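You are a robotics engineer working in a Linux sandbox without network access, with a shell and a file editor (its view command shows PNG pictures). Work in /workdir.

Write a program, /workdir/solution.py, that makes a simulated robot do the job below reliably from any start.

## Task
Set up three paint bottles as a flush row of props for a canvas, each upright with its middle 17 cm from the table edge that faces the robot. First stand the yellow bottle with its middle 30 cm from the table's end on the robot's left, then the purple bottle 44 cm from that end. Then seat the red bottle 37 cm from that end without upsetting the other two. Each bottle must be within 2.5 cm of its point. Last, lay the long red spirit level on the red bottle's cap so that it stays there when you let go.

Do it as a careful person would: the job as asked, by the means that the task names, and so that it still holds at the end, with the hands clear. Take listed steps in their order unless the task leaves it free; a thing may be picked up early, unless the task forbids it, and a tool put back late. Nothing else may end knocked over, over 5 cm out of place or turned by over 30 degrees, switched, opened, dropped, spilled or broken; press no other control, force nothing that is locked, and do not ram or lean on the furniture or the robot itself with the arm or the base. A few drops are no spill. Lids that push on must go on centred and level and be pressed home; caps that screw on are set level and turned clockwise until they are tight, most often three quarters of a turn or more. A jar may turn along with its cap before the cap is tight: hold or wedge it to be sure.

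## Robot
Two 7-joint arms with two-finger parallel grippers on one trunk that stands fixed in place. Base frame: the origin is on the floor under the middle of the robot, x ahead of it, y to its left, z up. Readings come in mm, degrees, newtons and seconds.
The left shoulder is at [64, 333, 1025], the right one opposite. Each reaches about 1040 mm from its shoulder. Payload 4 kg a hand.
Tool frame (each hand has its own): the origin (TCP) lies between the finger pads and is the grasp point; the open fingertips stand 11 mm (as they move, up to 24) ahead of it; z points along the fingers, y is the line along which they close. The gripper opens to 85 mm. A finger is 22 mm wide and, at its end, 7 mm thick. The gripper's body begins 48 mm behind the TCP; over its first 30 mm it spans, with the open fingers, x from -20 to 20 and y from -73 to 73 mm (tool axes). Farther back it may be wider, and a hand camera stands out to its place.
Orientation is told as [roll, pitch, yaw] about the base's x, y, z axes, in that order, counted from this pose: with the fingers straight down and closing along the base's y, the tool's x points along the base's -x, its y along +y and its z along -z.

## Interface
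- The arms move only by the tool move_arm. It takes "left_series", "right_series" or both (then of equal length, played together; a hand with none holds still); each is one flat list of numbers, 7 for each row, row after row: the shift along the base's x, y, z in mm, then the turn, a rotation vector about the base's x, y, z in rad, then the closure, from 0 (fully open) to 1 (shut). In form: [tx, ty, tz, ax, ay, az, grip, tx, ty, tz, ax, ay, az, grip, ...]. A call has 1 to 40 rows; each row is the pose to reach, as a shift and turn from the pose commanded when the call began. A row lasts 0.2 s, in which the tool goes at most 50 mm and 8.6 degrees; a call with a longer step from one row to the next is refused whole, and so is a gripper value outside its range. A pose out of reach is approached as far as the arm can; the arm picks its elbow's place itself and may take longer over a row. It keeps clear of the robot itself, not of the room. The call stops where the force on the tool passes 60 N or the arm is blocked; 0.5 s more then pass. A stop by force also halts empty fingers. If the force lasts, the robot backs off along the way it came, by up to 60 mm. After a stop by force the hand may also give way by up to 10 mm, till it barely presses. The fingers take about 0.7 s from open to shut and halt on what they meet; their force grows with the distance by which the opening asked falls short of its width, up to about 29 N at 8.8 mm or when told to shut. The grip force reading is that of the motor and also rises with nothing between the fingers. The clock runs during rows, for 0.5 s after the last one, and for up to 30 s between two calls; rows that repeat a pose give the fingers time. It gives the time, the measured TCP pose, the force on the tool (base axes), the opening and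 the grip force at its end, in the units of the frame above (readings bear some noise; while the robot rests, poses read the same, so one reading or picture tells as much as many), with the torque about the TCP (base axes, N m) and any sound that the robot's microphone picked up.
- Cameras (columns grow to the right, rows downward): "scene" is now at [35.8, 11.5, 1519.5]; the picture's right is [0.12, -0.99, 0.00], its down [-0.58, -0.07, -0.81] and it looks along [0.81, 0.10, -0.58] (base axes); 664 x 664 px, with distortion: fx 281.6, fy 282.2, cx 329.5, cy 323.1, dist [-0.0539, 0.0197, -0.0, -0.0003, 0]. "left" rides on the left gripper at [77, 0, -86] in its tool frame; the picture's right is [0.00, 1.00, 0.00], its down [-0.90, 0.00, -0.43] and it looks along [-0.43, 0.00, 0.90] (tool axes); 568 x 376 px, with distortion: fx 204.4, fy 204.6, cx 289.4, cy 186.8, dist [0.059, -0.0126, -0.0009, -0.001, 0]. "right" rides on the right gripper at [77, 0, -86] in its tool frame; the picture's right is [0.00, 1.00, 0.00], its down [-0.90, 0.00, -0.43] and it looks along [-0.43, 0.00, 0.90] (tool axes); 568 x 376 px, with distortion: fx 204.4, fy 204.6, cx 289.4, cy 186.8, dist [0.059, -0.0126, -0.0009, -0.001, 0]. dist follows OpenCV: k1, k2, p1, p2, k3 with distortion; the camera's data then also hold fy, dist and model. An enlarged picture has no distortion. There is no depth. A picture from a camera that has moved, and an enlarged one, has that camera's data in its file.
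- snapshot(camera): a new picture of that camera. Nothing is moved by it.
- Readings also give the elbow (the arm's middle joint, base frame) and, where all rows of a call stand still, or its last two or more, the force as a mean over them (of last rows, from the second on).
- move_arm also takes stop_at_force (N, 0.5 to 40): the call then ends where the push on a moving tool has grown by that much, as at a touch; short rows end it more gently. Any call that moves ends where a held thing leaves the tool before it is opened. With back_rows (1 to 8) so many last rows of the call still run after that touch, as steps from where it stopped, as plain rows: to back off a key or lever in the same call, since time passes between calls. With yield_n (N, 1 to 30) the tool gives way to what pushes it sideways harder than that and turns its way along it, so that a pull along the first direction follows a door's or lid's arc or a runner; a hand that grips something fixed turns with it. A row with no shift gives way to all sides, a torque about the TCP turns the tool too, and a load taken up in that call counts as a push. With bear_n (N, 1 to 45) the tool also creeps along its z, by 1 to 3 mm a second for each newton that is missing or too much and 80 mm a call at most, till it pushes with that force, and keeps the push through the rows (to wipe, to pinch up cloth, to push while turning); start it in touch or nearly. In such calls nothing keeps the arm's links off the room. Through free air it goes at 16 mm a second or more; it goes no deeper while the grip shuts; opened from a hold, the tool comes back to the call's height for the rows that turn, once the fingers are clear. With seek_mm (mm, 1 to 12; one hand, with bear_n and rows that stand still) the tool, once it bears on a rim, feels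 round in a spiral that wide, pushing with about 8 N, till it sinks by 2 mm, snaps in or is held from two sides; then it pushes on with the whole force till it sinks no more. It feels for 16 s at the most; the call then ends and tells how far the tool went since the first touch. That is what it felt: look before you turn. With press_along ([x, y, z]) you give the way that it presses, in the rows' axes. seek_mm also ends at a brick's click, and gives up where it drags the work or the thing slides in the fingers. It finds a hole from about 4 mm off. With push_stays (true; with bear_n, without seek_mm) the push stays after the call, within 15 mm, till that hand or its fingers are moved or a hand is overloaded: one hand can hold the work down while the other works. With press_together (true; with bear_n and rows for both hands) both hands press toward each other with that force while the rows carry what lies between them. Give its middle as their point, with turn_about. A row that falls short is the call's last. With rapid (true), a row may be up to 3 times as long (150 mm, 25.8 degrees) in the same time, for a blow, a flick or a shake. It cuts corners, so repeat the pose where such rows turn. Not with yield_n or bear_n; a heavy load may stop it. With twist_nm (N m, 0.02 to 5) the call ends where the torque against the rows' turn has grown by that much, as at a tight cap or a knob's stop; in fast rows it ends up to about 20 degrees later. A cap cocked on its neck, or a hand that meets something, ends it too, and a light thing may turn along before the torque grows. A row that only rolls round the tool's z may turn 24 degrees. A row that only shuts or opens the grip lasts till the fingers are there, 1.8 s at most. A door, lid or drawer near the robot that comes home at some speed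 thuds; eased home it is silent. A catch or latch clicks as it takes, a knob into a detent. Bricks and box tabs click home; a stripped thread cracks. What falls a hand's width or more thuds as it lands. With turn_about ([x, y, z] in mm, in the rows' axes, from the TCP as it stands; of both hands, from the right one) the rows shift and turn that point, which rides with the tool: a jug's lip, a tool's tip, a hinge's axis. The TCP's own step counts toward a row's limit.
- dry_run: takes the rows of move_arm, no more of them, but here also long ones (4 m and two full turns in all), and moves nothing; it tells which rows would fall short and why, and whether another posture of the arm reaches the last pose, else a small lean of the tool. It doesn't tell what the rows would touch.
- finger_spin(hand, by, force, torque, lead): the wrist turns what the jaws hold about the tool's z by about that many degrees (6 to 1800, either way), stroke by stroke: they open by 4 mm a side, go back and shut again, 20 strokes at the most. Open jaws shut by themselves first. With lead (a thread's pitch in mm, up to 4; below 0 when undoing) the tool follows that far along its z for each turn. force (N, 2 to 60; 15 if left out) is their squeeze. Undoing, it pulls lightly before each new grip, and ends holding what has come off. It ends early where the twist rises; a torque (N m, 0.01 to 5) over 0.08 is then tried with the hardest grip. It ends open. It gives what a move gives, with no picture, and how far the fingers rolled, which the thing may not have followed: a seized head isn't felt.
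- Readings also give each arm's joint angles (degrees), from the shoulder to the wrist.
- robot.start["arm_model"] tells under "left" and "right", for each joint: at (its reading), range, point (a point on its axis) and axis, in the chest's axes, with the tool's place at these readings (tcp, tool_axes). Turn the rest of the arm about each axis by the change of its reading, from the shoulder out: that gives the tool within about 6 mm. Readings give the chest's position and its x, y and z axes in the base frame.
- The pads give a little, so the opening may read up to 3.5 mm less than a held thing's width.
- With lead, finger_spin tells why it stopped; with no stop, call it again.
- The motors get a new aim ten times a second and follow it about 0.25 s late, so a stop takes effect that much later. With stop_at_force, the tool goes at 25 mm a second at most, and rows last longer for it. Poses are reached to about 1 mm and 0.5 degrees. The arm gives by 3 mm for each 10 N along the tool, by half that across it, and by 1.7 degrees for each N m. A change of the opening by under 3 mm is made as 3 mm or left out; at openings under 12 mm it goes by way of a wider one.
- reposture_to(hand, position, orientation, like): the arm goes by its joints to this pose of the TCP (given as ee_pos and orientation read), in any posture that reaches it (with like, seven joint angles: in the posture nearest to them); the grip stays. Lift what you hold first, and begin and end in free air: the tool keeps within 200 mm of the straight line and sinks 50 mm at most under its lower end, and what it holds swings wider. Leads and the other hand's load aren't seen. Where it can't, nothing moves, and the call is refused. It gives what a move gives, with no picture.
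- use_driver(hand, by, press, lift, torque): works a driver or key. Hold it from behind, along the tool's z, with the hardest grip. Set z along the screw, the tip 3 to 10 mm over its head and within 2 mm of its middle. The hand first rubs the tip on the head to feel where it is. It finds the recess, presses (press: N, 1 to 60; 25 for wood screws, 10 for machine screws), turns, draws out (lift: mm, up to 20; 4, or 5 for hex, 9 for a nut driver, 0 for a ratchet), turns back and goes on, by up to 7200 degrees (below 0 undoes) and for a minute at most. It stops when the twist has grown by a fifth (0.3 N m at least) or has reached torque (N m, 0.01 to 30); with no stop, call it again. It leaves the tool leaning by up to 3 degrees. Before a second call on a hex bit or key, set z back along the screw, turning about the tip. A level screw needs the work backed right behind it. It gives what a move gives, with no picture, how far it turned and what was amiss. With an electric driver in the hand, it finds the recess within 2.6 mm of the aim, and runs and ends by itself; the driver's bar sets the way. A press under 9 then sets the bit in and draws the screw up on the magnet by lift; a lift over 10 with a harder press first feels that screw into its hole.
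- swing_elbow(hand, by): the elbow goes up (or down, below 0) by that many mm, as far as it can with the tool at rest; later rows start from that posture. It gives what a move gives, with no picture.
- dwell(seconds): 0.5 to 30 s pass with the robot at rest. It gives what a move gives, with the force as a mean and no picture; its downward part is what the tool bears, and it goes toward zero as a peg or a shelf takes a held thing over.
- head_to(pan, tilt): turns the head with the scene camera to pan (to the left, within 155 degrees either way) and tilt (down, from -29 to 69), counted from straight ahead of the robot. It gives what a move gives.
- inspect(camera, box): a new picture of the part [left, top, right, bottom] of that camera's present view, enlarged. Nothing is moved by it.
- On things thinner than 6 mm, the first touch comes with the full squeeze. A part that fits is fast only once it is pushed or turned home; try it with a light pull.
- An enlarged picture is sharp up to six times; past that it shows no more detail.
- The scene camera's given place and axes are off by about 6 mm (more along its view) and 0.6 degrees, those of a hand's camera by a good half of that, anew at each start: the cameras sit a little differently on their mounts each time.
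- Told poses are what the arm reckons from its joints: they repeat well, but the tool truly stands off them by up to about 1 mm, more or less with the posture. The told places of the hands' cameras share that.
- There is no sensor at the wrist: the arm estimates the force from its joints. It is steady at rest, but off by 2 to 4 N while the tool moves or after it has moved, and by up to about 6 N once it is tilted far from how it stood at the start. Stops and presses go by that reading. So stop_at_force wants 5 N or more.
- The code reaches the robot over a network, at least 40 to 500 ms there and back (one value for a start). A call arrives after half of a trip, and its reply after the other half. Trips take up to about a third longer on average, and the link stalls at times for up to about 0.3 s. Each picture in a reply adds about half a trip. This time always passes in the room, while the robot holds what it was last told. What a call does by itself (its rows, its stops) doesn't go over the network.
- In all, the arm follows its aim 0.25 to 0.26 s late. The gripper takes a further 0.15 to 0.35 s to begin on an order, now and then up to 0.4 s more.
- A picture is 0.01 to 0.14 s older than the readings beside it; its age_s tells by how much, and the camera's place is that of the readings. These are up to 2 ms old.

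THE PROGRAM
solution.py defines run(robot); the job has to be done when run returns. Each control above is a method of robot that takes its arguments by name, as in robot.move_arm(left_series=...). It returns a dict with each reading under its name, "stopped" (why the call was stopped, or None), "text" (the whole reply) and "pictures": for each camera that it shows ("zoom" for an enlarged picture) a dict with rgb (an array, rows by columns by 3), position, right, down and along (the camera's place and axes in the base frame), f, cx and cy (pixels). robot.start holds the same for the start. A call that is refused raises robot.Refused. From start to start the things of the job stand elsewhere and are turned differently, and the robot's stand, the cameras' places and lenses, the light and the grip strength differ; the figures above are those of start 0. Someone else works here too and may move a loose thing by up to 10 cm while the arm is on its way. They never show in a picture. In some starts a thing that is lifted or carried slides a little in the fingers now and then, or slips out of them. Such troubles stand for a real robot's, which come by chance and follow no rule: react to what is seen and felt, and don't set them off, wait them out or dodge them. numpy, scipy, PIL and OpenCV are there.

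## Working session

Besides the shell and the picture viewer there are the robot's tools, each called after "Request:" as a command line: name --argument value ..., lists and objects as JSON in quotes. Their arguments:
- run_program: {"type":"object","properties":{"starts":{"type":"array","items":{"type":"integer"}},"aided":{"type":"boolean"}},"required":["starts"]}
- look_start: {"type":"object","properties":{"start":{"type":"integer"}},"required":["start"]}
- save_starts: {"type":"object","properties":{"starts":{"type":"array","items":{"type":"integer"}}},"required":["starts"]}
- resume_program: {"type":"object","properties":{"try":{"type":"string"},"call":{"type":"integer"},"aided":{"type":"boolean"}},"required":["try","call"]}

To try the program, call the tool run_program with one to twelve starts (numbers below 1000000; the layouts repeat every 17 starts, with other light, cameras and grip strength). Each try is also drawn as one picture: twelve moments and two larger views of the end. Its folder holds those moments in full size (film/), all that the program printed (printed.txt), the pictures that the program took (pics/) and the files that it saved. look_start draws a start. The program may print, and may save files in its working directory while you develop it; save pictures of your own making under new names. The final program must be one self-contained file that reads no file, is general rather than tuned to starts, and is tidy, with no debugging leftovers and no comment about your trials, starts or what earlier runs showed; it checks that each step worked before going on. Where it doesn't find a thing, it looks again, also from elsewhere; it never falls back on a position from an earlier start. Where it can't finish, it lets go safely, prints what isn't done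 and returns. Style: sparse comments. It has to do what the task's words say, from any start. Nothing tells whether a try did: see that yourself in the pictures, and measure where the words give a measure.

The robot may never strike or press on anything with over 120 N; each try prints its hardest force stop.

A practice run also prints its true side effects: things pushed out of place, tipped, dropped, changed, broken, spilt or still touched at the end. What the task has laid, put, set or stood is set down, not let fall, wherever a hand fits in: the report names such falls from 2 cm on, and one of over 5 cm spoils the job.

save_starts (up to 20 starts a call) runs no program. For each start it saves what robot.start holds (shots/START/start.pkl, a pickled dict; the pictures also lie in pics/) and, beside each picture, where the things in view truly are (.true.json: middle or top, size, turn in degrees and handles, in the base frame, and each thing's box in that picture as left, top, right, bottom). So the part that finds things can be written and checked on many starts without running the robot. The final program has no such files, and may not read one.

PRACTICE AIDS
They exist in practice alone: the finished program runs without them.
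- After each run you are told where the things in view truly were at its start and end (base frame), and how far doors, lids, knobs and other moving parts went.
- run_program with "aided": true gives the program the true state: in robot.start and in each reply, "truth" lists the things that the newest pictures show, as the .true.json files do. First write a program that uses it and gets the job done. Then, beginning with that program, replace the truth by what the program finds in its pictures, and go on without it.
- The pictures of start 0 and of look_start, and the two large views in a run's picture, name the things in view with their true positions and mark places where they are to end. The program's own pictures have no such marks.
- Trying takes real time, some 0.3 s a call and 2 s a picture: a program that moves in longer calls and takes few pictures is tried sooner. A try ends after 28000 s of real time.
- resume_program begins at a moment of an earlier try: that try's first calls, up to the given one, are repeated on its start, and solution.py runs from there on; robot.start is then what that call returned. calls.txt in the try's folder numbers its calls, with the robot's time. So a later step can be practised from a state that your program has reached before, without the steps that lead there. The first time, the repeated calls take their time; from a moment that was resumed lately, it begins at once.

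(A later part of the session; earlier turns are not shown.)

```bash
cd /workdir && cat src/d_job.py; cat src/z_dev.py; cat build.sh ev.py vis.py
```

```text
def bottle_grasp(foot, heading, pitch, height):
    return tool_pose(foot + height * UP - 6 * direction(heading), heading, pitch)


def best_bottle_grasp(hand, foot, pitch, height, opening, wish, things):
    """The cost and pose of the best grasp of a bottle at `foot`, from about the heading `wish`."""
    best = (np.inf, None)
    for off in sorted(range(-70, 71, 7), key=abs):
        pose = bottle_grasp(foot, wish + off, pitch, height)
        if abs(off) / 7 < best[0] and all(reachable(hand, p) for p in (pose, pose.raised(60), pose.backed(95))):
            room = hand_clearance(opening, [pose, pose.backed(95)], things)
            cost = abs(off) / 7 + 2 * max(0, 18 - room)
            if room > 2 and cost < best[0]:
                best = (cost, pose)
    return best


def level_grasp(level, heading, pitch, shift):
    return tool_pose(level.underside + shift * direction(heading) + (35 if level.upright else 27) * UP, heading, pitch)


def level_grasps(level, things, shifts):
    """Free grasps of `level` as (cost, hand, heading, pitch, shift), the best first."""
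    found = []
    for heading, pitch, shift in itertools.product((level.heading, level.heading + 180), (62, 70, 78), shifts):
        pose = level_grasp(level, heading, pitch, shift)
        hands = [hand for hand in SIDE if reachable(hand, pose) and reachable(hand, pose.backed(100))]
        room = hand_clearance(level.width + 22, [pose, pose.backed(100)], things) if hands else 0
        for hand in hands if room > 4 else ():
            twist = abs(wrap(heading - heading_of(pose.p - shoulder(hand))))
            cost = 2 * max(0, 16 - room) + abs(shift) / 3 + (pitch - 62) / 4 + twist / 15
            found.append((cost + apart(pose.p, shoulder(hand)) / 100, hand, heading, pitch, shift))
    return sorted(found)


def level_at(level, underside, heading):
    return Level(resting(underside, heading, 0 if level.upright else 90))


# `grip` is the thing's pose in the tool frame, `first_seen` the same as the hand's camera had it at the start.
Load = collections.namedtuple("Load", "name origin grip first_seen")


class Job:
    def __init__(self, robot):
        self.robot, self.arms = robot, Arms(robot)
        self.scene = Scene(robot, self.arms)
        self.things, self.others = self.scene.things, self.scene.others
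        self.hand, self.load, self.level_shifts = None, None, 0

    @property
    def table(self):
        return self.scene.table

    @property
    def tool(self):
        return self.arms.pose(self.hand)

    # Looking round

    def lookout(self, hand, depth, along):
        height, pitch = (300, 65) if depth < 100 else (260, 50)
        self.travel(hand, tool_pose(self.table.point(depth, along) + height * UP, self.table.heading, pitch))
        return self.scene.hand_view(hand)

    def survey(self):
        """Find the table roughly from the head, measure it with the left hand's camera and note what is on it."""
        self.park()
        for pan, tilt in ((0, 42), (15, 48), (-10, 36)):
            wide = self.scene.head_view(pan, tilt)
            self.scene.table = find_table(wide, Table([500, 370, WORKTOP_HEIGHT], 0), 220, 20)
            if self.table:
                break
        else:
            raise Trouble("the table's corner can't be seen")
        views = [self.lookout("left", depth, along) for depth, along in ((170, 240), (15, 480), (15, 150))]
        far, near = (find_table(view, self.table, 70, 5) for view in views[1:])
        if far and near:
            # Two views agree on the table's end only at the right height; a small mismatch is camera error.
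            slopes = [near.coordinates(view.camera.p)[1] / (view.camera.p[2] - near.height) for view in views[1:]]
            rise = near.coordinates(far.corner)[1] / (slopes[1] - slopes[0])
            rise -= np.clip(rise, -15, 15)
            near = find_table(views[2], Table(near.corner + rise * UP, near.heading), 70, 2)
        if near is None:
            self.scene.table = None
            raise Trouble("the table's corner can't be measured")
        self.scene.table = near
        for view in [wide] + views:
            self.scene.update(view)
            self.scene.note_bystanders(view)

    def overview(self):
        """Find everything anew: from the head with the arms aside, then from elsewhere."""
        self.park()
        view = self.scene.head_view()
        self.scene.update(view, thorough=NAMES)
        self.scene.note_bystanders(view)
        for pan, tilt in ((-25, 45), (20, 48), (0, 30)):
            if self.scene.lost:
                self.scene.update(self.scene.head_view(pan, tilt), list(self.scene.lost), NAMES)
        for hand, depth, along in (("left", 100, 200), ("left", 200, 370), ("right", 200, 480), ("right", 100, 700)):
            if self.scene.lost:
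                self.scene.update(self.lookout(hand, depth, along), list(self.scene.lost), NAMES)

    # Moving the hands

    def travel(self, hand, goal):
        """Bring the empty hand to `goal`, over the things on the table; the other hand makes room."""
        if self.hand != hand:
            self.park()
        self.hand = hand
        start, opening, things = self.tool, self.arms.opening(hand), self.others()
        needed = min(40, *(hand_clearance(opening, [pose], things) for pose in (start, goal))) - 3
        top = self.table.height + 240
        if apart(start.p, goal.p) > 130 or hand_clearance(opening, [start, goal], things) < needed:
            for end in (start, goal):
                over = end.raised(max(0, top - end.p[2]))
                while not reachable(hand, over) and apart(over.p, shoulder(hand)) > 600:
                    over = over.moved(-10 * direction(heading_of(over.p - shoulder(hand))))
                if end.steps_to(over, 5, 5) > 1:
                    self.arms.move(hand, over)
        self.arms.move(hand, goal, speed=30 if goal.p[2] < top else 45)

    def park(self):
        if self.hand:
            self.travel(self.hand, rest_pose(self.hand))
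            self.arms.unfold(self.hand)
        self.hand = None

    def approach(self, hand, name, grasp, opening):
        """Close in on a thing while watching it. `grasp(thing)` is the tool's pose; False if things have moved."""
        if self.arms.wound_up(hand) and apart(self.arms.pose(hand).p, self.things[name].middle) > 200:
            self.park()
        self.travel(hand, grasp(self.things[name]).backed(95))
        for back, leeway in ((55, 25), (0, 8)):
            before = self.things[name]
            seen = self.scene.look(hand, name)
            if seen is None:
                self.scene.lost.add(name)
                raise Trouble(f"the {name} isn't where it was")
            self.things[name], pose = seen, grasp(seen)
            if (grasp(before).steps_to(pose, leeway, leeway) > 1 or seen.upright != before.upright
                    or hand_clearance(opening, [self.tool, pose], self.others(name)) < 1):
                if not back:
                    self.arms.move(hand, self.tool.backed(40), speed=20)
                return False
            if back:
                self.arms.fingers(hand, opening)
            self.arms.move(hand, pose.backed(back), speed=15)
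        return True

    def take(self, name):
        thing = self.things[name]
        self.arms.grip(self.hand, thing.width)
        grip = self.tool.inverse() @ thing.pose
        grip.p[1] -= (self.tool.inverse().place(thing.middle))[1]
        seen = fit_held(self.scene.hand_view(self.hand), name, self.tool, self.tool @ grip)
        self.load = Load(name, self.tool, grip, self.tool.inverse() @ seen)

    def see_load(self):
        """The held thing's present pose and how far it has slid in the fingers."""
        name, _, grip, first_seen = self.load
        tool, view, thing = self.tool, self.scene.hand_view(self.hand), self.things[name]
        pose = fit_held(view, name, tool, tool @ grip) @ first_seen.inverse() @ grip
        view.ignore(pose.place(thing.surface))
        self.scene.update(view, [other for other in NAMES if other != name])
        return pose, np.linalg.norm(pose.place(thing.mark) - (tool @ grip).place(thing.mark))

    def check_load(self):
        pose, slide = self.see_load()
        if slide > 13 or (self.load.name == "level" and abs(pose.axes[2, 0]) > 0.08):
            raise Trouble(f"the {self.load.name} slid in the fingers")

    def load_clearance(self, path):
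        surface = self.load.grip.place(self.things[self.load.name].surface)
        points = np.vstack(hand_parts(self.arms.opening(self.hand)) + [surface])
        return clearance(points, path, self.others(self.load.name))

    def carry(self, end, lifts):
        """Take the load to above the tool pose `end`, no higher than is needed."""
        self.arms.move(self.hand, self.load.origin.raised(lifts[0]), speed=20)
        self.check_load()
        routes = []
        detours = [[]] + [[100 * direction(self.table.heading + a)] for a in (0, 180, 40, -40)]
        for lift, detour in itertools.product(lifts, detours):
            over = end.raised(lift)
            first = self.tool.raised(max(0, over.p[2] - self.tool.p[2]))
            path = [first] + [over.moved(offset) for offset in detour] + [over]
            if all(reachable(self.hand, pose) for pose in path):
                room, ends = self.load_clearance(path), min(self.load_clearance([pose]) for pose in (first, over))
                if room > min(ends - 2, 6):
                    routes.append((room, path))
                if room > 14:
                    break
        if not routes:
            raise Trouble(f"no free way to carry the {self.load.name}")
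        path = max(routes, key=lambda route: route[0])[1]
        if path[0].p[2] > self.tool.p[2] + 10:
            self.arms.move(self.hand, path[0], speed=25)
            self.check_load()
        self.arms.move(self.hand, *path[1:], speed=25)

    def lower(self, height):
        """Lower the load until it bears; returns how far above `height` the tool is then, None if it doesn't."""
        for attempt, force in enumerate((6.0, 7.0, 8.0, 9.0)):
            before = self.tool.p[2]
            if not self.arms.touch(self.hand, (height - 14 - before) * UP, force):
                return None
            early = self.tool.p[2] - height
            if early < 4 or (attempt and before - self.tool.p[2] < 2):
                return early
        return None

    def set_down(self, height):
        """True if the load comes to rest with the tool at `height`, or as much higher as it has slid."""
        early = self.lower(height)
        return early is not None and (early < 14 or early < self.see_load()[1] + 12)

    def let_go(self):
        name, pose = self.load.name, self.tool
        thing, things = self.things[name], self.others(name)
        self.arms.fingers(self.hand, thing.width + 7)
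        self.things[name], self.load = type(thing)(pose @ self.load.grip, 10.0), None
        way_out = [pose, pose.backed(95)]
        for extra in (24, 16):
            if hand_clearance(thing.width + extra, way_out, things) > 8:
                self.arms.fingers(self.hand, min(FULL_OPENING, thing.width + extra))
                break
        self.arms.move(self.hand, way_out[-1], speed=15)

    def put(self, end, rest):
        """Set the load down with the tool at `end`, where it comes to lie at the pose `rest`, and check that."""
        name = self.load.name
        if not self.set_down(end.p[2]):
            raise Trouble(f"the {name} doesn't come to rest as it should")
        self.let_go()
        self.things[name].pose = rest
        self.arms.wait(1.0)
        if self.scene.look(self.hand, name) is None:
            self.scene.lost.add(name)

    def put_back(self):
        """Set the load down where there is room: right below, or else where it was taken."""
        name, origin = self.load[:2]
        below = self.tool.raised(origin.p[2] - self.tool.p[2])
        if self.load_clearance([self.tool, below]) < 2 or not self.set_down(origin.p[2]):
            above = self.tool.raised(20)
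            try:
                self.arms.move(self.hand, above, origin.raised(above.p[2] - origin.p[2]), speed=25)
            except Trouble:
                if self.arms.opening(self.hand) < 10:
                    raise
            if self.lower(origin.p[2]) is None:
                raise Trouble(f"the {name} can't be set down")
        self.let_go()

    def free_hand(self):
        """After trouble: set down what is still held, and open the fingers only on a thing that is borne."""
        self.arms.wait(1.0)
        filled = self.hand and self.arms.closure[self.hand] == 1 and self.arms.opening(self.hand) > 10
        if self.load:
            name = self.load.name
            if filled:
                self.put_back()
            self.scene.lost.add(name)
        elif filled:
            self.arms.fingers(self.hand, self.arms.opening(self.hand) + 16)
        self.load, self.arms.holding = None, dict.fromkeys(SIDE, False)

    # Bottles

    def plan_bottle(self, name, goal, things):
        """The hand and the grasp poses with which to take a standing bottle to `goal`."""
        foot, best = self.things[name].pose.p, (np.inf, None)
        for hand, pitch, height in itertools.product(SIDE, range(44, 9, -4), (68, 76, 84)):
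            cost = apart(foot, shoulder(hand)) / 25 - 3 * (hand == self.hand) + (44 - pitch) / 4 + (height - 68) / 4
            if cost >= best[0]:
                continue
            radial = [heading_of(p - shoulder(hand)) for p in (foot, goal)]
            pick = best_bottle_grasp(hand, foot, pitch, height, FULL_OPENING, radial[0], things)
            if cost + pick[0] >= best[0]:
                continue
            wish = self.table.heading + 7 * round((radial[1] - self.table.heading) / 14)
            put = best_bottle_grasp(hand, goal, pitch, height, Bottle.width + 7, wish, things)
            if cost + pick[0] + put[0] < best[0]:
                best = (cost + pick[0] + put[0], (hand, pick[1], put[1]))
        roomy = all(thing.distance(Pose(goal).place(Bottle.surface)).min() > 8 for thing in things)
        return best[1] if roomy else None

    def move_bottle(self, name, goal, plan):
        hand, pick, end = plan
        planned = self.things[name].pose.p
        if self.approach(hand, name, lambda bottle: pick.moved((bottle.pose.p - planned) * [1, 1, 0]), FULL_OPENING):
            self.take(name)
            self.carry(end, (LIFT, 70, 100, 145))
            self.check_load()
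            self.put(end, Pose(goal))

    def move_aside(self, name):
        spots = [self.table.point(*at) for at in itertools.product((170, 290), (180, 290, 450, 560, 640))]
        row = [Bottle(Pose(self.table.goal(colour))) for colour in ROW]
        for spot in sorted(spots, key=lambda p: apart(p, self.things[name].middle)):
            if all(thing.distance(spot[None] + 30 * UP)[0] > 80 for thing in self.others() + row):
                plan = self.plan_bottle(name, spot, self.others(name))
                if plan:
                    return self.move_bottle(name, spot, plan)
        raise Trouble(f"no room to put the {name} bottle aside")

    def stand_bottle(self, name):
        """Take a bottle to its place in the row, or first move what is in the way."""
        if not self.things[name].upright:
            raise Trouble("lying")
        goal = self.table.goal(name)
        plan = self.plan_bottle(name, goal, self.others(name))
        if plan:
            return self.move_bottle(name, goal, plan)
        for other in NAMES:
            if other != name and self.plan_bottle(name, goal, self.others(name, other)):
                return self.shift_level() if other == "level" else self.move_aside(other)
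        raise Trouble(f"no free grasp for the {name} bottle")

    # Level

    def take_level(self, hand, heading, pitch, shift):
        def grasp(level):
            return level_grasp(level, heading + wrap(level.heading - heading, 180), pitch, shift)
        if self.approach(hand, "level", grasp, self.things["level"].width + 22):
            self.take("level")
        return self.load is not None

    def shift_level(self):
        """Lay the level along the table's front edge, clear of the row."""
        level, things = self.things["level"], self.others("level")
        row = [Bottle(Pose(self.table.goal(name))) for name in ROW]
        _, along = self.table.coordinates(level.middle)
        places = list(itertools.product((np.clip(along, 250, 600), 370, 280, 480), (55, 40)))
        grasps = level_grasps(level, things, (0, 20, -20, 40, -40, 70, -70, 110, -110, 150, -150))
        for (_, hand, heading, pitch, shift), (along, depth) in itertools.product(grasps[:6], places):
            put = heading + wrap(self.table.heading + 90 - heading, 180)
            new = level_at(level, self.table.point(depth, along), put)
            end = level_grasp(new, put, pitch, shift)
            if (reachable(hand, end) and clearance(new.surface, [new.pose], things + row) > 25
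                    and hand_clearance(level.width + 22, [end, end.backed(100)], things) > 10):
                if self.take_level(hand, heading, pitch, shift):
                    self.carry(end, (15, 171) if abs(shift) < 50 else (2,))
                    self.put(end, end @ self.load.grip)
                    self.level_shifts += 1
                return
        raise Trouble("the level can't be moved out of the way")

    def plan_balance(self, cap, things):
        level = self.things["level"]
        for cost, hand, heading, pitch, shift in level_grasps(level, things, (0, 12, -12, 24, -24, 36, -36)):
            for off in (0, 10, 20, 30, 40):
                put = self.table.heading - SIDE[hand] * off
                end = level_grasp(level_at(level, cap, put), put, pitch, shift)
                lifted = level_grasp(level, heading, pitch, shift).raised(BOTTLE_HEIGHT + LIFT)
                if all(reachable(hand, pose) for pose in (end.raised(LIFT), end.backed(100), lifted)):
                    return cost, (hand, heading, pitch, shift, put)
        return np.inf, None

    def straighten_level(self):
        """Tilt the hand till the held level lies level; returns it as it then hangs."""
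        pose, _ = self.see_load()
        swing = np.degrees(np.arcsin(pose.axes[2, 0])) * np.sign(pose.axes[:, 0] @ self.tool.axes[:, 2])
        if abs(swing) > 4:
            self.arms.move(self.hand, Pose(self.tool.p, turn(self.tool.axes[:, 1], -swing) @ self.tool.axes), speed=12)
            pose, _ = self.see_load()
        return Level(pose)

    def balance_level(self):
        red = self.things["red"]
        _, plan = self.plan_balance(red.pose.place(red.mark), self.others("level"))
        if plan is None:
            return self.shift_level()
        hand, heading, pitch, shift, put = plan
        if not self.take_level(hand, heading, pitch, shift):
            return
        self.carry(level_grasp(level_at(self.things["level"], red.pose.place(red.mark), put), put, pitch, shift), (LIFT,))
        level = self.straighten_level()
        if self.undone() != ["level"]:
            raise Trouble("a bottle has left the row")
        gap = self.things["red"].pose.place(red.mark) - level.underside
        end = self.tool.moved(gap)
        self.arms.move(hand, end.raised(-gap[2]), speed=12)
        self.put(end, level.pose.moved(gap))

    # The order of work

    def is_placed(self, name, tolerance):
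        bottle = self.things[name]
        return name not in self.scene.lost and bottle.upright and apart(bottle.middle, self.table.goal(name)) < tolerance

    def level_is_up(self):
        return "level" not in self.scene.lost and self.things["level"].middle[2] > self.table.height + 100

    def undone(self):
        if not self.table or any(name not in self.things for name in NAMES):
            return [*ROW, "level"]
        tolerance = 20 if self.level_is_up() else 12
        return [name for name in ROW if not self.is_placed(name, tolerance)] + ["level"] * (not self.level_is_up())

    def level_hinders(self):
        """Whether the level lies on the row's place, or would be hard to take once the row stands."""
        row, level = [Bottle(Pose(self.table.goal(name))) for name in ROW], self.things["level"]
        if clearance(level.surface, [level.pose], row) < 15:
            return True
        cap = self.table.goal("red") + Bottle.mark
        return self.level_shifts < 2 and self.plan_balance(cap, row + self.others(*NAMES))[0] > 45

    def step(self):
        """Do the next thing that is due; True once all is done and seen to hold with the hands clear."""
        if not self.table:
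            self.survey()
        if self.scene.lost:
            self.overview()
        if self.scene.lost:
            raise Trouble("not found: " + ", ".join(sorted(self.scene.lost)))
        due = self.undone()
        if not due:
            self.overview()
            return not self.undone()
        if due[0] == "level":
            self.balance_level()
        elif self.level_is_up() or self.level_hinders():
            self.shift_level()
        else:
            self.stand_bottle(due[0])
        return False

    def attempt(self, *actions):
        """Run the actions in turn; returns the last one's result, or None after trouble."""
        try:
            return [action() for action in actions][-1] or False
        except (Trouble, self.robot.Refused) as trouble:
            print("Trouble:", trouble)
            return None

    def recover(self):
        self.free_hand()
        if self.table:
            self.overview()

    def do(self):
        for hand in SIDE:
            self.attempt(lambda: self.arms.unfold(hand))
        results = [False]
        while not results[-1] and len(results) < 45 and results.count(None) < 14:
            results.append(self.attempt(*[self.recover] * (results[-1] is None), self.step))
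        if not results[-1]:
            self.attempt(self.free_hand, self.park)


def run(robot):
    job = Job(robot)
    job.do()
    undone = job.undone()
    print("Not done: " + ", ".join(undone) if undone else "The three bottles stand and the level lies on the red cap.")


import pickle,time as _time
LOG=None
def log(*a):
    global LOG
    LOG=LOG or open('log.txt','w'); print(*a,file=LOG,flush=True)
TN={'yellow paint bottle':'yellow','violet paint bottle':'purple','red paint bottle':'red','spirit level':'level'}
class Spy:
    def __init__(s,robot): s.r=robot; s.start=robot.start; s.Refused=robot.Refused; s.n=0; s.last={}; s.truth=robot.start.get('truth'); s.job=None
    def __getattr__(s,k):
        f=getattr(s.r,k)
        def g(**kw):
            r=f(**kw); s.n+=1; s.truth=r.get('truth')
            if 'clock' in r and k not in('snapshot','inspect','head_to'):
                h=kw.get('hand') or ('right' if 'right_series' in kw else 'left' if 'left_series' in kw else s.job.hand or 'left')
                log(s.n,k,h,r['clock'],r[h+'_ee_pos'],r[h+'_orientation'],'w',r[h+'_gripper_width'],'F',r[h+'_ft_force'],'J',[round(j) for j in r[h+'_joint angles']],(r['stopped'] or '')[:80],[l for l in r['text'].split('\n') if 'sound' in l or 'short' in l or 'heard' in l] or '')
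            for t in s.truth or []:
                if t['name'] in TN:
                    v=(t['centre'],t['yaw'],t['tilt'])
                    if s.last.get(t['name'])!=v: log('      T',TN[t['name']],*v)
                    s.last[t['name']]=v
            if k in('snapshot','inspect'):
                cam='zoom' if k=='inspect' else kw['camera']; j=s.job; h=cam if cam in SIDE else 'left'
                log(s.n,k,cam)
                pickle.dump(dict(tag='',cam=cam,pic=r['pictures'][cam],truth=r.get('truth'),last=dict(s.last),tool=(j.arms.pose(h).p,j.arms.pose(h).axes),opening=j.arms.opening(h),table=None if j.table is None else (j.table.corner,j.table.heading),things={n:(type(t).__name__,t.pose.p,t.pose.axes,t.doubt) for n,t in j.things.items()},lost=set(j.scene.lost),offsets={k:list(v) for k,v in j.scene.camera_offsets.items()},load=j.load and j.load.name),open(f'v{s.n:03d}.pkl','wb'))
            return r
        return g
def _r(v): return np.round(v,1).tolist()
def _wrap(cls,name,after=None):
    f=getattr(cls,name)
    def g(s,*a,**k):
        if after is None: log('>>',name,[x for x in a if isinstance(x,(str,int,float))])
        r=f(s,*a,**k)
        if after: after(s,r,*a)
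        return r
    setattr(cls,name,g)
for _n in ('overview','stand_bottle','move_aside','shift_level','balance_level','put_back','free_hand','take','carry','put'): _wrap(Job,_n)
def _f(s,r,view,name,th):
    if r or name in s.lost or th: log('      see',name,'thorough' if th else '',(_r(r.middle),'up' if r.upright else 'LYING',round(r.doubt)) if r else None,'LOST' if name in s.lost else '','belief',_r(s.things[name].middle) if name in s.things else None)
_wrap(Scene,'follow',_f)
_wrap(Job,'see_load',lambda s,r:log('      load slide %.1f'%r[1],'mid',_r(type(s.things[s.load.name])(r[0]).middle)))
_wrap(Job,'survey',lambda s,r:(log('TABLE',_r(s.table.corner),round(s.table.heading,2),_r(s.scene.camera_offsets['left']),{n:_r(t.middle) for n,t in s.things.items()})))
_print=print
def print(*a,**k):
    _print(*a,**k)
    if not k: log('PRINT',*a)
_Job=Job
def Job(robot):
    spy=Spy(robot); spy.job=_Job(spy); return spy.job
cd /workdir; cat src/a_geom.py src/b_see.py src/c_arm.py src/d_job.py $1 > solution.py; python -c "import ast;ast.parse(open('solution.py').read())"; python -m pyflakes solution.py 2>/dev/null | head
import sys,glob,pickle,time,collections
exec(open('src/a_geom.py').read()+open('src/b_see.py').read())
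np.set_printoptions(precision=1,suppress=True,linewidth=200)
def mk(d):
    cov=[Pose(*d['tool']).place(p) for p in hand_parts(d['opening'])[:8]] if d['cam']!='zoom' else []
    p=d['pic']; o=d.get('offsets',{}).get(d['cam'])
    if o: p=dict(p,position=p['position']+d['tool'][1]@np.median(o,axis=0))
    return View(p,0.01,cov)
def true_table(run):
    d=pickle.load(open(sorted(glob.glob(run+'/v*look*.pkl')+glob.glob(run+'/v*survey*.pkl'))[0],'rb')); return Table(*d['table'])
def load(f): return pickle.load(open(f,'rb'))
from ev import *
import ov
def layers(v):
    L=v.layers
    im=np.full(L.shape[:2]+(3,),200.0)*L[...,6:7]
    cols=[(0,0,0),(255,220,0),(170,0,255),(255,0,0),(0,200,255),(0,255,0)]
    for k,c in enumerate(cols): im=im*(1-L[...,k:k+1])+L[...,k:k+1]*np.array(c)
    return im.astype(np.uint8)
def raw(d):
    p=d['pic']; rgb=np.asarray(p['rgb'])
    if 'dist' in p:
        K=np.array([[p['f'],0,p['cx']],[0,p.get('fy',p['f']),p['cy']],[0,0,1]]); rgb=cv2.undistort(rgb,K,np.array(p['dist'],float))
    return rgb.copy()
if __name__=='__main__':
    ims=[]
    for f in sys.argv[2:]:
        d=load(f); v=mk(d); a,b=raw(d),layers(v)
        if d['cam']=='zoom':
            h=a.shape[0]; a,b=[i[int(h*.18):int(h*.72),int(h*.05):int(h*.95)] for i in (a,b)]
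        ims+=[a,b]
    ov.mont(ims,2,sys.argv[1]); print(ims[0].shape)
```

```bash
cd /workdir && ls runs; ls runs/008_start12 | head -80; head -60 runs/008_start12/log.txt; cat ov.py
```

```text
002_start0
003_start0
004_start0
005_start1
005_start13
005_start15
005_start16
005_start2
005_start4
005_start5
005_start6
005_start7
005_start9
006_start14
006_start6
006_start8
007_start0
007_start3
008_start0
008_start10
008_start11
008_start12
008_start13
008_start14
008_start16
008_start2
008_start6
calls.txt
film
film.png
log.txt
pics
printed.txt
solution.py
v004.pkl
v006.pkl
v017.pkl
v020.pkl
v023.pkl
v026.pkl
v028.pkl
v035.pkl
v041.pkl
v044.pkl
v047.pkl
v049.pkl
v051.pkl
v057.pkl
v063.pkl
v066.pkl
v069.pkl
v071.pkl
v073.pkl
v080.pkl
v086.pkl
v089.pkl
v092.pkl
v097.pkl
v105.pkl
v108.pkl
v111.pkl
v114.pkl
v116.pkl
v118.pkl
v120.pkl
v125.pkl
v127.pkl
v130.pkl
v133.pkl
v135.pkl
v137.pkl
v139.pkl
v146.pkl
v150.pkl
1 reposture_to left 8.8 [439.8, 600.2, 1210.4] [0.0, 25.1, -160.1] w 85.1 F [-1.7, 1.6, -1.2] J [-51, 4, -10, 77, -8, 75, 21]  
      T yellow [700.0, 151.0, 961.0] -90.0 0
      T purple [722.0, -227.0, 961.0] 66.0 0
      T red [870.0, -109.0, 961.0] 97.0 0
      T level [612.0, -106.0, 926.0] -99.0 0
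2 reposture_to right 15.6 [440.0, -600.4, 1210.2] [0.1, 24.9, 160.2] w 85.1 F [-0.4, -0.2, 2.7] J [-7, 4, 39, 78, -13, 76, 26]  
4 inspect zoom
5 move_arm left 21.7 [677.7, 75.3, 1159.1] [0.1, 39.8, 179.7] w 85.1 F [-1.2, 1.1, -0.8] J [12, 28, -35, 66, 45, 62, -50]  
6 snapshot left
7 move_arm left 24.6 [492.1, -134.2, 1200.7] [0.1, 25.1, 179.1] w 85.1 F [0.2, 1.4, -0.1] J [50, 41, -31, 26, 45, 102, -56]  
8 move_arm left 25.9 [512.3, -153.4, 1199.1] [0.2, 25.1, 179.1] w 85.1 F [-1.2, 0.9, -1.3] J [56, 51, -27, 2, 48, 110, -45]  ['left hand out of reach, approached as far as the arm can: row 2 (row 2: joint 4 at its end (1 is at the shoulder); short by 12.0 mm and 0.0 degrees)']
9 move_arm left 26.6 [512.9, -155.7, 1197.3] [0.2, 25.3, 179.1] w 85.1 F [-2.0, 0.9, -0.1] J [56, 52, -27, 1, 48, 110, -45]  ['left hand out of reach, approached as far as the arm can: row 1 (row 1: joint 4 at its end (1 is at the shoulder); short by 10.0 mm and 0.0 degrees)']
10 move_arm left 27.3 [514.3, -156.9, 1197.8] [0.5, 25.5, 179.1] w 85.1 F [-1.5, 0.6, -0.2] J [56, 52, -27, 1, 48, 110, -45]  ['left hand out of reach, approached as far as the arm can: row 1 (row 1: joint 4 at its end (1 is at the shoulder); short by 9.0 mm and 1.0 degrees)']
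11 move_arm left 28.1 [515.3, -157.2, 1197.7] [0.6, 25.6, 179.1] w 85.1 F [-1.6, 1.1, -0.5] J [56, 52, -27, 1, 48, 110, -45]  ['left hand out of reach, approached as far as the arm can: row 1 (row 1: joint 4 at its end (1 is at the shoulder); short by 8.0 mm and 1.0 degrees)']
PRINT Trouble: the arm can't reach a pose
>> free_hand []
12 dwell left 29.6 [515.3, -157.2, 1197.6] [0.6, 25.6, 179.1] w 85.1 F [-1.6, 1.1, -0.4] J [56, 52, -27, 1, 48, 110, -45]  
>> overview []
13 move_arm left 30.8 [494.8, -134.8, 1198.3] [0.5, 25.6, 179.1] w 85.1 F [0.1, 0.2, -0.4] J [49, 40, -31, 28, 44, 101, -56]  
14 move_arm left 36.3 [439.7, 600.6, 1209.4] [0.1, 25.0, -159.7] w 85.1 F [-1.2, 1.2, -0.2] J [-29, 4, 14, 78, -11, 75, 23]  
15 reposture_to left 38.2 [439.9, 600.1, 1210.6] [0.0, 25.0, -159.8] w 85.1 F [-1.2, 1.1, -0.1] J [-53, 5, -13, 77, -8, 75, 20]  
17 inspect zoom
      see level thorough ([611.9, -101.2, 926.0], 'up', 22)  belief [611.9, -101.2, 926.0]
      see yellow thorough ([698.9, 146.0, 962.0], 'up', 25)  belief [698.9, 146.0, 962.0]
      see purple thorough ([711.9, -218.1, 962.0], 'up', 25)  belief [711.9, -218.1, 962.0]
      see red thorough ([856.4, -105.5, 962.0], 'up', 27)  belief [856.4, -105.5, 962.0]
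>> shift_level []
18 move_arm right 44.8 [603.5, -144.4, 1139.6] [0.0, 27.9, -99.9] w 85.1 F [1.8, -0.7, -0.6] J [10, 29, 11, 57, -33, 89, 78]  
19 move_arm right 46.8 [605.0, -146.1, 1019.4] [0.0, 27.9, -99.8] w 85.1 F [2.0, -0.9, 1.3] J [10, 32, 10, 75, -35, 71, 89]  
20 snapshot right
      see level thorough ([612.0, -104.8, 926.0], 'up', 4)  belief [612.0, -104.8, 926.0]
21 move_arm right 48.7 [604.6, -145.9, 1019.0] [0.0, 28.3, -99.8] w 44.5 F [1.3, 0.5, 1.8] J [10, 32, 10, 76, -35, 71, 90]  
22 move_arm right 50.0 [608.2, -130.1, 983.1] [-0.1, 27.8, -99.3] w 44.5 F [0.7, -0.6, 1.3] J [11, 34, 9, 78, -36, 66, 91]  
23 snapshot right
      see level thorough ([611.9, -105.3, 926.0], 'up', 4)  belief [611.9, -105.3, 926.0]
24 move_arm right 52.2 [611.4, -105.4, 934.8] [-0.1, 27.8, -99.3] w 44.5 F [-0.1, -0.8, -0.4] J [13, 38, 7, 81, -37, 59, 92]  
>> take ['level']
25 move_arm right 53.5 [611.5, -105.3, 936.2] [-0.1, 28.2, -99.2] w 22.1 F [0.5, 0.0, 1.6] J [13, 38, 7, 81, -37, 59, 92]  
      T level [611.0, -106.0, 926.0] -99.0 0
26 snapshot right
>> carry []
27 move_arm right 54.9 [611.5, -105.9, 950.9] [-0.2, 28.2, -99.4] w 22.1 F [-0.3, -0.8, -3.6] J [14, 37, 9, 80, -38, 61, 92]  
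      T level [611.0, -107.0, 941.0] -99.0 0
28 snapshot right
      load slide 0.8 mid [611.7, -105.9, 941.4]
29 move_arm right 56.8 [560.7, -100.3, 950.1] [0.3, 27.9, -90.8] w 22.1 F [1.8, -1.0, -3.0] J [13, 33, 6, 86, -36, 61, 99]  
      T level [561.0, -101.0, 940.0] -91.0 0
>> put []
30 move_arm right 58.4 [560.2, -100.6, 936.1] [0.2, 28.1, -90.9] w 22.1 F [0.2, -0.6, -1.1] J [13, 34, 5, 88, -36, 59, 100] stopped in row 5 (right hand): the force on the tool changed by as much as was a 
      T level [561.0, -102.0, 926.0] -91.0 0
31 move_arm right 59.6 [560.2, -100.5, 936.3] [0.2, 28.1, -90.9] w 29.4 F [0.8, 0.0, 1.6] J [13, 34, 5, 88, -36, 59, 100]  
      T level [561.0, -101.0, 926.0] -91.0 0
32 move_arm right 61.1 [560.2, -100.5, 936.3] [0.2, 28.1, -90.9] w 46.4 F [0.8, 0.0, 1.6] J [13, 34, 5, 88, -36, 59, 100]  
33 move_arm right 63.7 [559.6, -145.8, 1019.1] [0.2, 28.1, -90.9] w 46.4 F [2.7, 0.6, -0.6] J [8, 28, 6, 81, -33, 72, 97]  
34 dwell right 65.2 [559.4, -145.4, 1018.8] [0.2, 28.1, -90.9] w 46.4 F [2.7, 0.6, -0.6] J [8, 28, 6, 81, -33, 72, 97]  
35 snapshot right
      see level thorough ([560.6, -100.4, 926.0], 'up', 4)  belief [560.6, -100.4, 926.0]
>> stand_bottle ['yellow']
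36 move_arm right 67.3 [559.8, -144.9, 1140.6] [0.3, 27.9, -90.4] w 46.4 F [2.9, -0.9, 0.1] J [9, 26, 9, 62, -32, 90, 87]  
37 move_arm right 72.1 [439.7, -600.4, 1209.7] [-0.4, 25.0, 159.9] w 46.4 F [1.1, -1.5, 2.4] J [-12, 4, 33, 78, -13, 76, 25]  
import json,numpy as np,cv2
def load(p):
    d=json.load(open(p+'.json')); d['rgb']=cv2.imread(p+'.png')[:,:,::-1].copy(); return d
def proj(c,P):
    P=np.atleast_2d(P)-c['position']
    z=P@np.array(c['along']); x=P@np.array(c['right'])/z; y=P@np.array(c['down'])/z
    if 'dist' in c:
        k1,k2,p1,p2,k3=c['dist']; r=x*x+y*y; s=1+k1*r+k2*r*r+k3*r**3
        x,y=x*s+2*p1*x*y+p2*(r+2*x*x), y*s+p1*(r+2*y*y)+2*p2*x*y
    return np.stack([c['f']*x+c['cx'],c.get('fy',c['f'])*y+c['cy']],-1)
def mont(ims,cols,path):
    h=max(i.shape[0] for i in ims); w=max(i.shape[1] for i in ims)
    n=(len(ims)+cols-1)//cols
    M=np.zeros((h*n,w*cols,3),np.uint8)
    for k,i in enumerate(ims): M[h*(k//cols):h*(k//cols)+i.shape[0],w*(k%cols):w*(k%cols)+i.shape[1]]=i
    cv2.imwrite(path,M[:,:,::-1],[cv2.IMWRITE_JPEG_QUALITY,90])
```

```bash
cd /workdir && cut -c1-260 runs/008_start6/log.txt | grep -v "^      see" | head -120
```

```text
1 reposture_to left 8.3 [440.2, 600.1, 1210.5] [0.2, 25.2, -159.8] w 85.2 F [-0.1, -2.4, 0.6] J [-50, 4, -10, 77, -8, 75, 21]  
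      T yellow [653.0, 270.0, 961.0] -90.0 0
      T purple [649.0, -206.0, 961.0] 93.0 0
      T red [868.0, 28.0, 961.0] -8.0 0
      T level [493.0, 251.0, 926.0] -78.0 0
2 reposture_to right 15.2 [439.8, -600.2, 1209.9] [0.2, 25.0, 160.3] w 85.2 F [0.6, 1.2, 1.2] J [-8, 4, 37, 78, -13, 76, 25]  
4 inspect zoom
5 move_arm left 20.8 [585.1, 185.8, 1159.2] [-0.3, 39.8, 179.5] w 85.2 F [-2.2, -2.7, 0.2] J [-13, 10, -44, 91, 33, 50, -42]  
6 snapshot left
7 move_arm left 23.9 [430.3, -54.4, 1199.9] [0.0, 24.9, 179.9] w 85.2 F [-1.1, -1.4, -0.3] J [33, 26, -46, 58, 43, 95, -68]  
8 snapshot left
9 move_arm left 27.4 [430.8, 276.6, 1200.7] [0.1, 25.0, 179.9] w 85.2 F [0.0, -1.2, -0.9] J [-18, -10, -24, 91, -2, 73, -5]  
10 snapshot left
TABLE [428.4, 420.6, 900.0] 0.1 [[4.4, -1.2, 1.4]] {'level': [491.6, 251.5, 926.0], 'yellow': [653.1, 270.0, 962.0], 'purple': [648.7, -205.7, 962.0], 'red': [868.6, 27.9, 962.0], 'bystander 4': [768.8, -277.8, 962.0], 'bystander 5': [1004.5, 382.6, 962.0], 'b
>> stand_bottle ['yellow']
11 move_arm left 31.1 [579.0, 277.3, 1139.9] [-0.2, 46.2, 174.2] w 85.2 F [0.5, -0.6, 1.3] J [-17, 0, -23, 107, 0, 27, 0]  
12 move_arm left 33.0 [579.8, 277.9, 1034.2] [-0.1, 45.7, 173.7] w 85.2 F [-0.9, -1.0, -0.1] J [-9, 8, -16, 120, 17, 7, -16]  
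13 snapshot left
14 move_arm left 34.6 [579.7, 277.4, 1034.1] [-0.1, 45.7, 173.7] w 85.2 F [-1.4, -1.4, -0.2] J [-9, 8, -16, 120, 17, 7, -16]  
15 move_arm left 36.3 [609.0, 274.8, 1005.8] [-0.2, 46.1, 174.3] w 85.2 F [-1.4, -1.5, 2.0] J [4, 14, -1, 119, 22, 1, -22]  
16 snapshot left
17 move_arm left 38.9 [647.9, 270.0, 968.2] [0.3, 46.0, 174.6] w 85.2 F [-0.9, -0.5, 0.2] J [8, 22, 3, 116, 22, -4, -22]  
>> take ['yellow']
18 move_arm left 40.9 [647.8, 269.9, 968.4] [0.4, 46.0, 174.6] w 47.5 F [-0.7, -0.6, 0.1] J [8, 22, 3, 116, 22, -4, -22]  
      T yellow [653.0, 270.0, 962.0] -90.0 0
19 snapshot left
>> carry []
20 move_arm left 43.1 [647.8, 270.4, 1013.8] [0.4, 46.0, 174.6] w 47.5 F [0.0, 0.3, -1.1] J [0, 17, -7, 112, 22, 5, -21]  
      T yellow [653.0, 270.0, 1007.0] -90.0 0
      T yellow [653.0, 270.0, 1006.0] -90.0 0
21 snapshot left
      load slide 0.6 mid [653.3, 269.8, 1007.1]
22 move_arm left 46.7 [592.4, 125.5, 1011.8] [0.1, 45.9, 173.3] w 47.5 F [-0.5, -1.0, -0.9] J [59, 18, 38, 115, 26, 8, -45]  
      T yellow [598.0, 125.0, 1005.0] -91.0 0
      T yellow [598.0, 126.0, 1005.0] -91.0 0
23 snapshot left
      load slide 0.4 mid [598.4, 125.0, 1005.1]
>> put []
24 move_arm left 50.4 [593.9, 126.2, 968.5] [0.3, 46.0, 173.4] w 47.5 F [-0.2, -0.3, 0.3] J [60, 24, 41, 118, 25, -1, -47] stopped in row 12 (left hand): the force on the tool changed by as much as was a 
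      T yellow [599.0, 126.0, 962.0] -91.0 0
25 move_arm left 51.5 [592.8, 125.2, 968.6] [0.2, 46.0, 173.4] w 56.0 F [0.4, 0.6, -0.1] J [61, 24, 41, 118, 25, -1, -47]  
      T yellow [598.0, 126.0, 961.0] -91.0 0
26 move_arm left 52.8 [592.8, 125.2, 968.7] [0.2, 46.0, 173.4] w 73.2 F [0.5, 0.6, -0.1] J [61, 24, 41, 118, 25, -1, -47]  
27 move_arm left 55.5 [526.3, 135.1, 1033.8] [0.3, 45.9, 173.5] w 73.2 F [-0.6, -1.3, 0.1] J [91, 11, 67, 123, 31, 11, -50]  
28 dwell left 57.1 [526.2, 134.6, 1034.1] [0.2, 46.0, 173.4] w 73.2 F [-0.7, -1.1, 0.1] J [92, 11, 67, 123, 31, 11, -51]  
29 snapshot left
>> stand_bottle ['purple']
30 move_arm left 59.5 [526.1, 135.2, 1140.4] [0.3, 45.9, 172.9] w 73.2 F [-1.4, -1.5, 1.2] J [106, -6, 67, 109, 44, 39, -55]  
31 move_arm left 63.3 [440.4, 599.9, 1209.4] [-0.3, 25.4, -160.0] w 73.2 F [0.4, -1.3, 3.0] J [84, -40, 62, 79, 52, 93, -25]  
32 reposture_to left 70.2 [440.1, 600.5, 1209.9] [0.2, 24.8, -160.0] w 73.2 F [-0.3, -1.7, -0.3] J [-51, 5, -10, 77, -8, 75, 21]  
33 move_arm right 74.1 [575.7, -221.1, 1139.8] [0.0, 46.2, -168.1] w 85.2 F [1.7, 2.3, -0.8] J [16, 0, 4, 107, 0, 27, 0]  
34 move_arm right 76.0 [576.6, -221.1, 1033.7] [-0.3, 45.6, -168.3] w 85.2 F [2.9, 1.8, -1.3] J [13, 8, 2, 120, -5, 7, 5]  
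35 snapshot right
36 move_arm right 77.7 [576.6, -220.9, 1034.1] [-0.2, 45.6, -168.3] w 85.2 F [2.8, 1.8, -1.3] J [13, 8, 2, 120, -5, 7, 5]  
37 move_arm right 79.2 [604.3, -216.3, 1006.4] [-0.1, 46.1, -168.2] w 85.2 F [1.3, 0.3, 0.7] J [11, 14, -1, 118, -6, 2, 6]  
38 snapshot right
39 move_arm right 81.8 [642.5, -208.1, 967.8] [-0.1, 46.1, -168.2] w 85.2 F [2.5, 0.4, -0.1] J [10, 22, -2, 115, -6, -4, 6]  
>> take ['purple']
40 move_arm right 83.9 [642.3, -208.0, 968.0] [-0.1, 46.1, -168.2] w 47.2 F [1.9, 0.8, 0.2] J [10, 22, -2, 115, -6, -4, 6]  
      T purple [649.0, -207.0, 962.0] 92.0 0
41 snapshot right
>> carry []
42 move_arm right 86.3 [642.4, -208.5, 1012.6] [-0.1, 46.0, -168.2] w 47.2 F [2.2, 0.4, -3.8] J [12, 18, 1, 111, -6, 5, 6]  
      T purple [649.0, -207.0, 1006.0] 92.0 0
43 snapshot right
      load slide 1.5 mid [651.1, -207.2, 1008.0]
44 move_arm right 90.5 [593.2, -24.2, 1013.0] [0.3, 46.1, -165.5] w 47.2 F [2.3, 1.1, -1.6] J [69, 25, 42, 107, -4, 10, -18]  
      T purple [600.0, -22.0, 1006.0] 95.0 0
      T purple [600.0, -23.0, 1007.0] 95.0 0
45 snapshot right
      load slide 6.6 mid [596.4, -23.2, 1001.6]
>> put []
46 move_arm right 94.5 [594.0, -23.8, 967.8] [0.1, 46.3, -165.7] w 47.2 F [-2.3, 1.1, 1.2] J [65, 29, 38, 110, -5, 2, -18] stopped in row 12 (right hand): the force on the tool changed by as much as was  
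      T purple [601.0, -22.0, 962.0] 95.0 0
47 move_arm right 95.8 [593.1, -24.0, 967.9] [0.0, 46.3, -165.7] w 56.8 F [-0.4, 1.4, 0.0] J [65, 29, 38, 110, -5, 2, -18]  
      T purple [600.0, -22.0, 961.0] 94.0 0
48 move_arm right 97.4 [593.1, -24.0, 967.9] [0.7, 46.2, -165.2] w 72.8 F [-1.5, 1.0, 0.3] J [66, 29, 39, 110, -5, 3, -18]  
49 move_arm right 100.1 [527.7, -40.6, 1033.4] [-0.1, 46.4, -165.7] w 72.8 F [2.3, 1.6, -0.7] J [91, 19, 62, 116, -1, 11, -22]  
50 dwell right 101.8 [527.7, -40.7, 1033.4] [0.0, 46.4, -165.7] w 72.8 F [2.4, 1.8, -0.9] J [91, 19, 62, 116, -1, 11, -22]  
51 snapshot right
>> stand_bottle ['red']
52 move_arm right 108.9 [527.0, -41.2, 1140.4] [0.0, 46.3, -165.7] w 72.8 F [1.8, 1.2, 0.5] J [107, 11, 76, 103, 8, 31, -26]  
53 move_arm right 113.9 [440.3, -600.4, 1209.2] [-0.2, 25.0, 159.9] w 72.8 F [1.5, 1.2, 0.8] J [109, -4, 151, 78, -8, 75, 24]  
54 reposture_to right 119.6 [439.7, -599.8, 1210.0] [0.2, 25.4, 160.2] w 72.8 F [0.6, 0.1, 2.3] J [131, -4, 176, 78, -10, 75, 26]  
55 move_arm right 125.7 [796.6, -4.3, 1140.1] [-0.3, 49.5, -156.4] w 72.8 F [1.4, 1.7, -1.9] J [175, -53, 104, 57, 76, 56, -33]  
56 move_arm right 127.3 [796.5, -4.3, 1045.1] [0.0, 50.0, -156.1] w 72.8 F [1.2, 3.1, -0.3] J [173, -56, 110, 70, 85, 45, -47]  
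57 snapshot right
58 move_arm right 129.3 [796.4, -3.4, 1044.9] [0.0, 49.9, -156.1] w 85.2 F [1.6, 2.2, -0.8] J [173, -56, 110, 70, 85, 45, -47]  
59 move_arm right 130.7 [824.4, 7.4, 1019.5] [0.0, 49.9, -156.1] w 85.2 F [2.7, 1.3, -0.8] J [176, -62, 109, 64, 89, 46, -44]  
60 snapshot right
61 move_arm right 132.7 [835.9, 12.3, 1008.6] [0.3, 50.2, -155.8] w 85.2 F [1.5, 4.1, -0.9] J [175, -72, 91, 62, 105, 57, -42]  ['right hand out of reach, approached as far as the arm can: row 3 (row 3: joint 1 at its end (1 is at the shoulder); short by 11.0 
62 move_arm right 133.6 [837.2, 11.3, 1008.5] [0.3, 50.3, -155.8] w 85.2 F [1.4, 4.2, 0.0] J [175, -72, 92, 62, 105, 57, -42]  ['right hand out of reach, approached as far as the arm can: row 1 (row 1: joint 1 at its end (1 is at the shoulder); short by 5.0 mm
63 move_arm right 134.5 [838.5, 11.1, 1006.7] [-0.2, 50.4, -156.6] w 85.2 F [1.2, 2.1, 0.2] J [175, -72, 92, 62, 105, 56, -43]  ['right hand out of reach, approached as far as the arm can: row 1 (row 1: joint 1 at its end (1 is at the shoulder); short by 5.0 m
64 move_arm right 135.3 [839.7, 10.4, 1006.4] [-0.2, 50.4, -156.6] w 85.2 F [1.8, 2.2, -0.1] J [175, -72, 92, 62, 105, 56, -42]  ['right hand out of reach, approached as far as the arm can: row 1 (row 1: joint 1 at its end (1 is at the shoulder); short by 5.0 
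PRINT Trouble: the arm can't reach a pose
>> free_hand []
65 dwell right 137.0 [839.6, 10.6, 1006.5] [-0.2, 50.4, -156.6] w 85.2 F [1.6, 2.4, -0.4] J [175, -72, 92, 62, 105, 56, -42]  
>> overview []
66 move_arm right 137.9 [840.3, 9.3, 1013.4] [-0.2, 50.4, -156.6] w 85.2 F [1.2, 2.4, -1.6] J [175, -72, 91, 61, 104, 57, -42]  ['right hand out of reach, approached as far as the arm can: row 1 (row 1: joint 1 at its end (1 is at the shoulder); short by 4.0 m
67 move_arm right 138.7 [841.1, 7.1, 1019.6] [-1.0, 50.5, -157.7] w 85.2 F [1.0, 1.9, -0.2] J [175, -71, 91, 61, 104, 57, -42]  ['right hand out of reach, approached as far as the arm can: row 1 (row 1: joint 1 at its end (1 is at the shoulder); short by 7.0 m
68 move_arm right 139.6 [841.3, 5.8, 1026.7] [-1.0, 50.5, -157.6] w 85.2 F [0.9, 1.7, -0.8] J [175, -71, 91, 60, 103, 57, -41]  ['right hand out of reach, approached as far as the arm can: row 1 (row 1: joint 1 at its end (1 is at the shoulder); short by 6.0 m
69 move_arm right 140.5 [841.5, 4.8, 1030.9] [-0.9, 50.5, -157.6] w 85.2 F [0.5, 2.8, -0.2] J [175, -70, 90, 60, 103, 58, -40]  ['right hand out of reach, approached as far as the arm can: row 1 (row 1: joint 1 at its end (1 is at the shoulder); short by 7.0 m
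PRINT Trouble: the arm can't reach a pose
>> free_hand []
70 dwell right 142.1 [841.5, 5.0, 1030.4] [-0.9, 50.5, -157.6] w 85.2 F [0.4, 2.8, -0.2] J [175, -70, 90, 60, 103, 58, -40]  
>> overview []
71 move_arm right 143.0 [841.6, 4.2, 1035.4] [-0.9, 50.5, -157.5] w 85.2 F [0.8, 3.0, -1.7] J [175, -70, 90, 60, 102, 58, -40]  ['right hand out of reach, approached as far as the arm can: row 1 (row 1: joint 1 at its end (1 is at the shoulder); short by 7.0 m
72 move_arm right 143.9 [841.8, 3.2, 1039.8] [-0.9, 50.6, -157.5] w 85.2 F [0.6, 3.2, -3.5] J [175, -70, 90, 59, 102, 58, -39]  ['right hand out of reach, approached as far as the arm can: row 1 (row 1: joint 1 at its end (1 is at the shoulder); short by 12.0 
73 move_arm right 144.8 [841.5, 2.1, 1043.7] [-0.9, 50.5, -157.6] w 85.2 F [0.1, 1.7, -2.9] J [175, -70, 90, 59, 102, 58, -39]  ['right hand out of reach, approached as far as the arm can: row 1 (row 1: joint 1 at its end (1 is at the shoulder); short by 12.0 
74 move_arm right 145.7 [842.4, 1.2, 1047.8] [-0.8, 50.9, -157.8] w 85.2 F [0.9, 2.6, -2.1] J [175, -69, 91, 59, 101, 58, -40]  ['right hand out of reach, approached as far as the arm can: row 1 (row 1: joint 1 at its end (1 is at the shoulder); short by 11.0 
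PRINT Trouble: the arm can't reach a pose
>> free_hand []
75 dwell right 147.4 [842.4, 1.5, 1047.3] [-0.8, 50.8, -157.8] w 85.2 F [0.8, 2.7, -2.3] J [175, -69, 91, 59, 101, 58, -39]  
>> overview []
76 move_arm right 148.2 [842.3, 0.2, 1052.0] [-0.8, 50.8, -157.9] w 85.2 F [0.9, 1.5, -2.3] J [175, -68, 91, 58, 100, 58, -39]  ['right hand out of reach, approached as far as the arm can: row 1 (row 1: joint 1 at its end (1 is at the shoulder); short by 10.0 
77 move_arm right 149.1 [842.1, -0.9, 1056.8] [-1.6, 51.0, -158.4] w 85.2 F [0.9, 2.3, -2.7] J [175, -68, 90, 58, 100, 58, -39]  ['right hand out of reach, approached as far as the arm can: row 1 (row 1: joint 1 at its end (1 is at the shoulder); short by 9.0 
78 move_arm right 150.0 [842.5, -1.5, 1059.7] [-1.6, 51.0, -158.4] w 85.2 F [1.6, 2.9, -3.3] J [175, -68, 90, 58, 100, 58, -38]  ['right hand out of reach, approached as far as the arm can: row 1 (row 1: joint 1 at its end (1 is at the shoulder); short by 10.0
79 move_arm right 150.9 [842.7, -2.0, 1063.1] [-1.6, 51.0, -158.9] w 85.2 F [1.6, 3.0, -0.2] J [175, -68, 90, 58, 100, 58, -38]  ['right hand out of reach, approached as far as the arm can: row 1 (row 1: joint 1 at its end (1 is at the shoulder); short by 9.0 
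PRINT Trouble: the arm can't reach a pose
>> free_hand []
```

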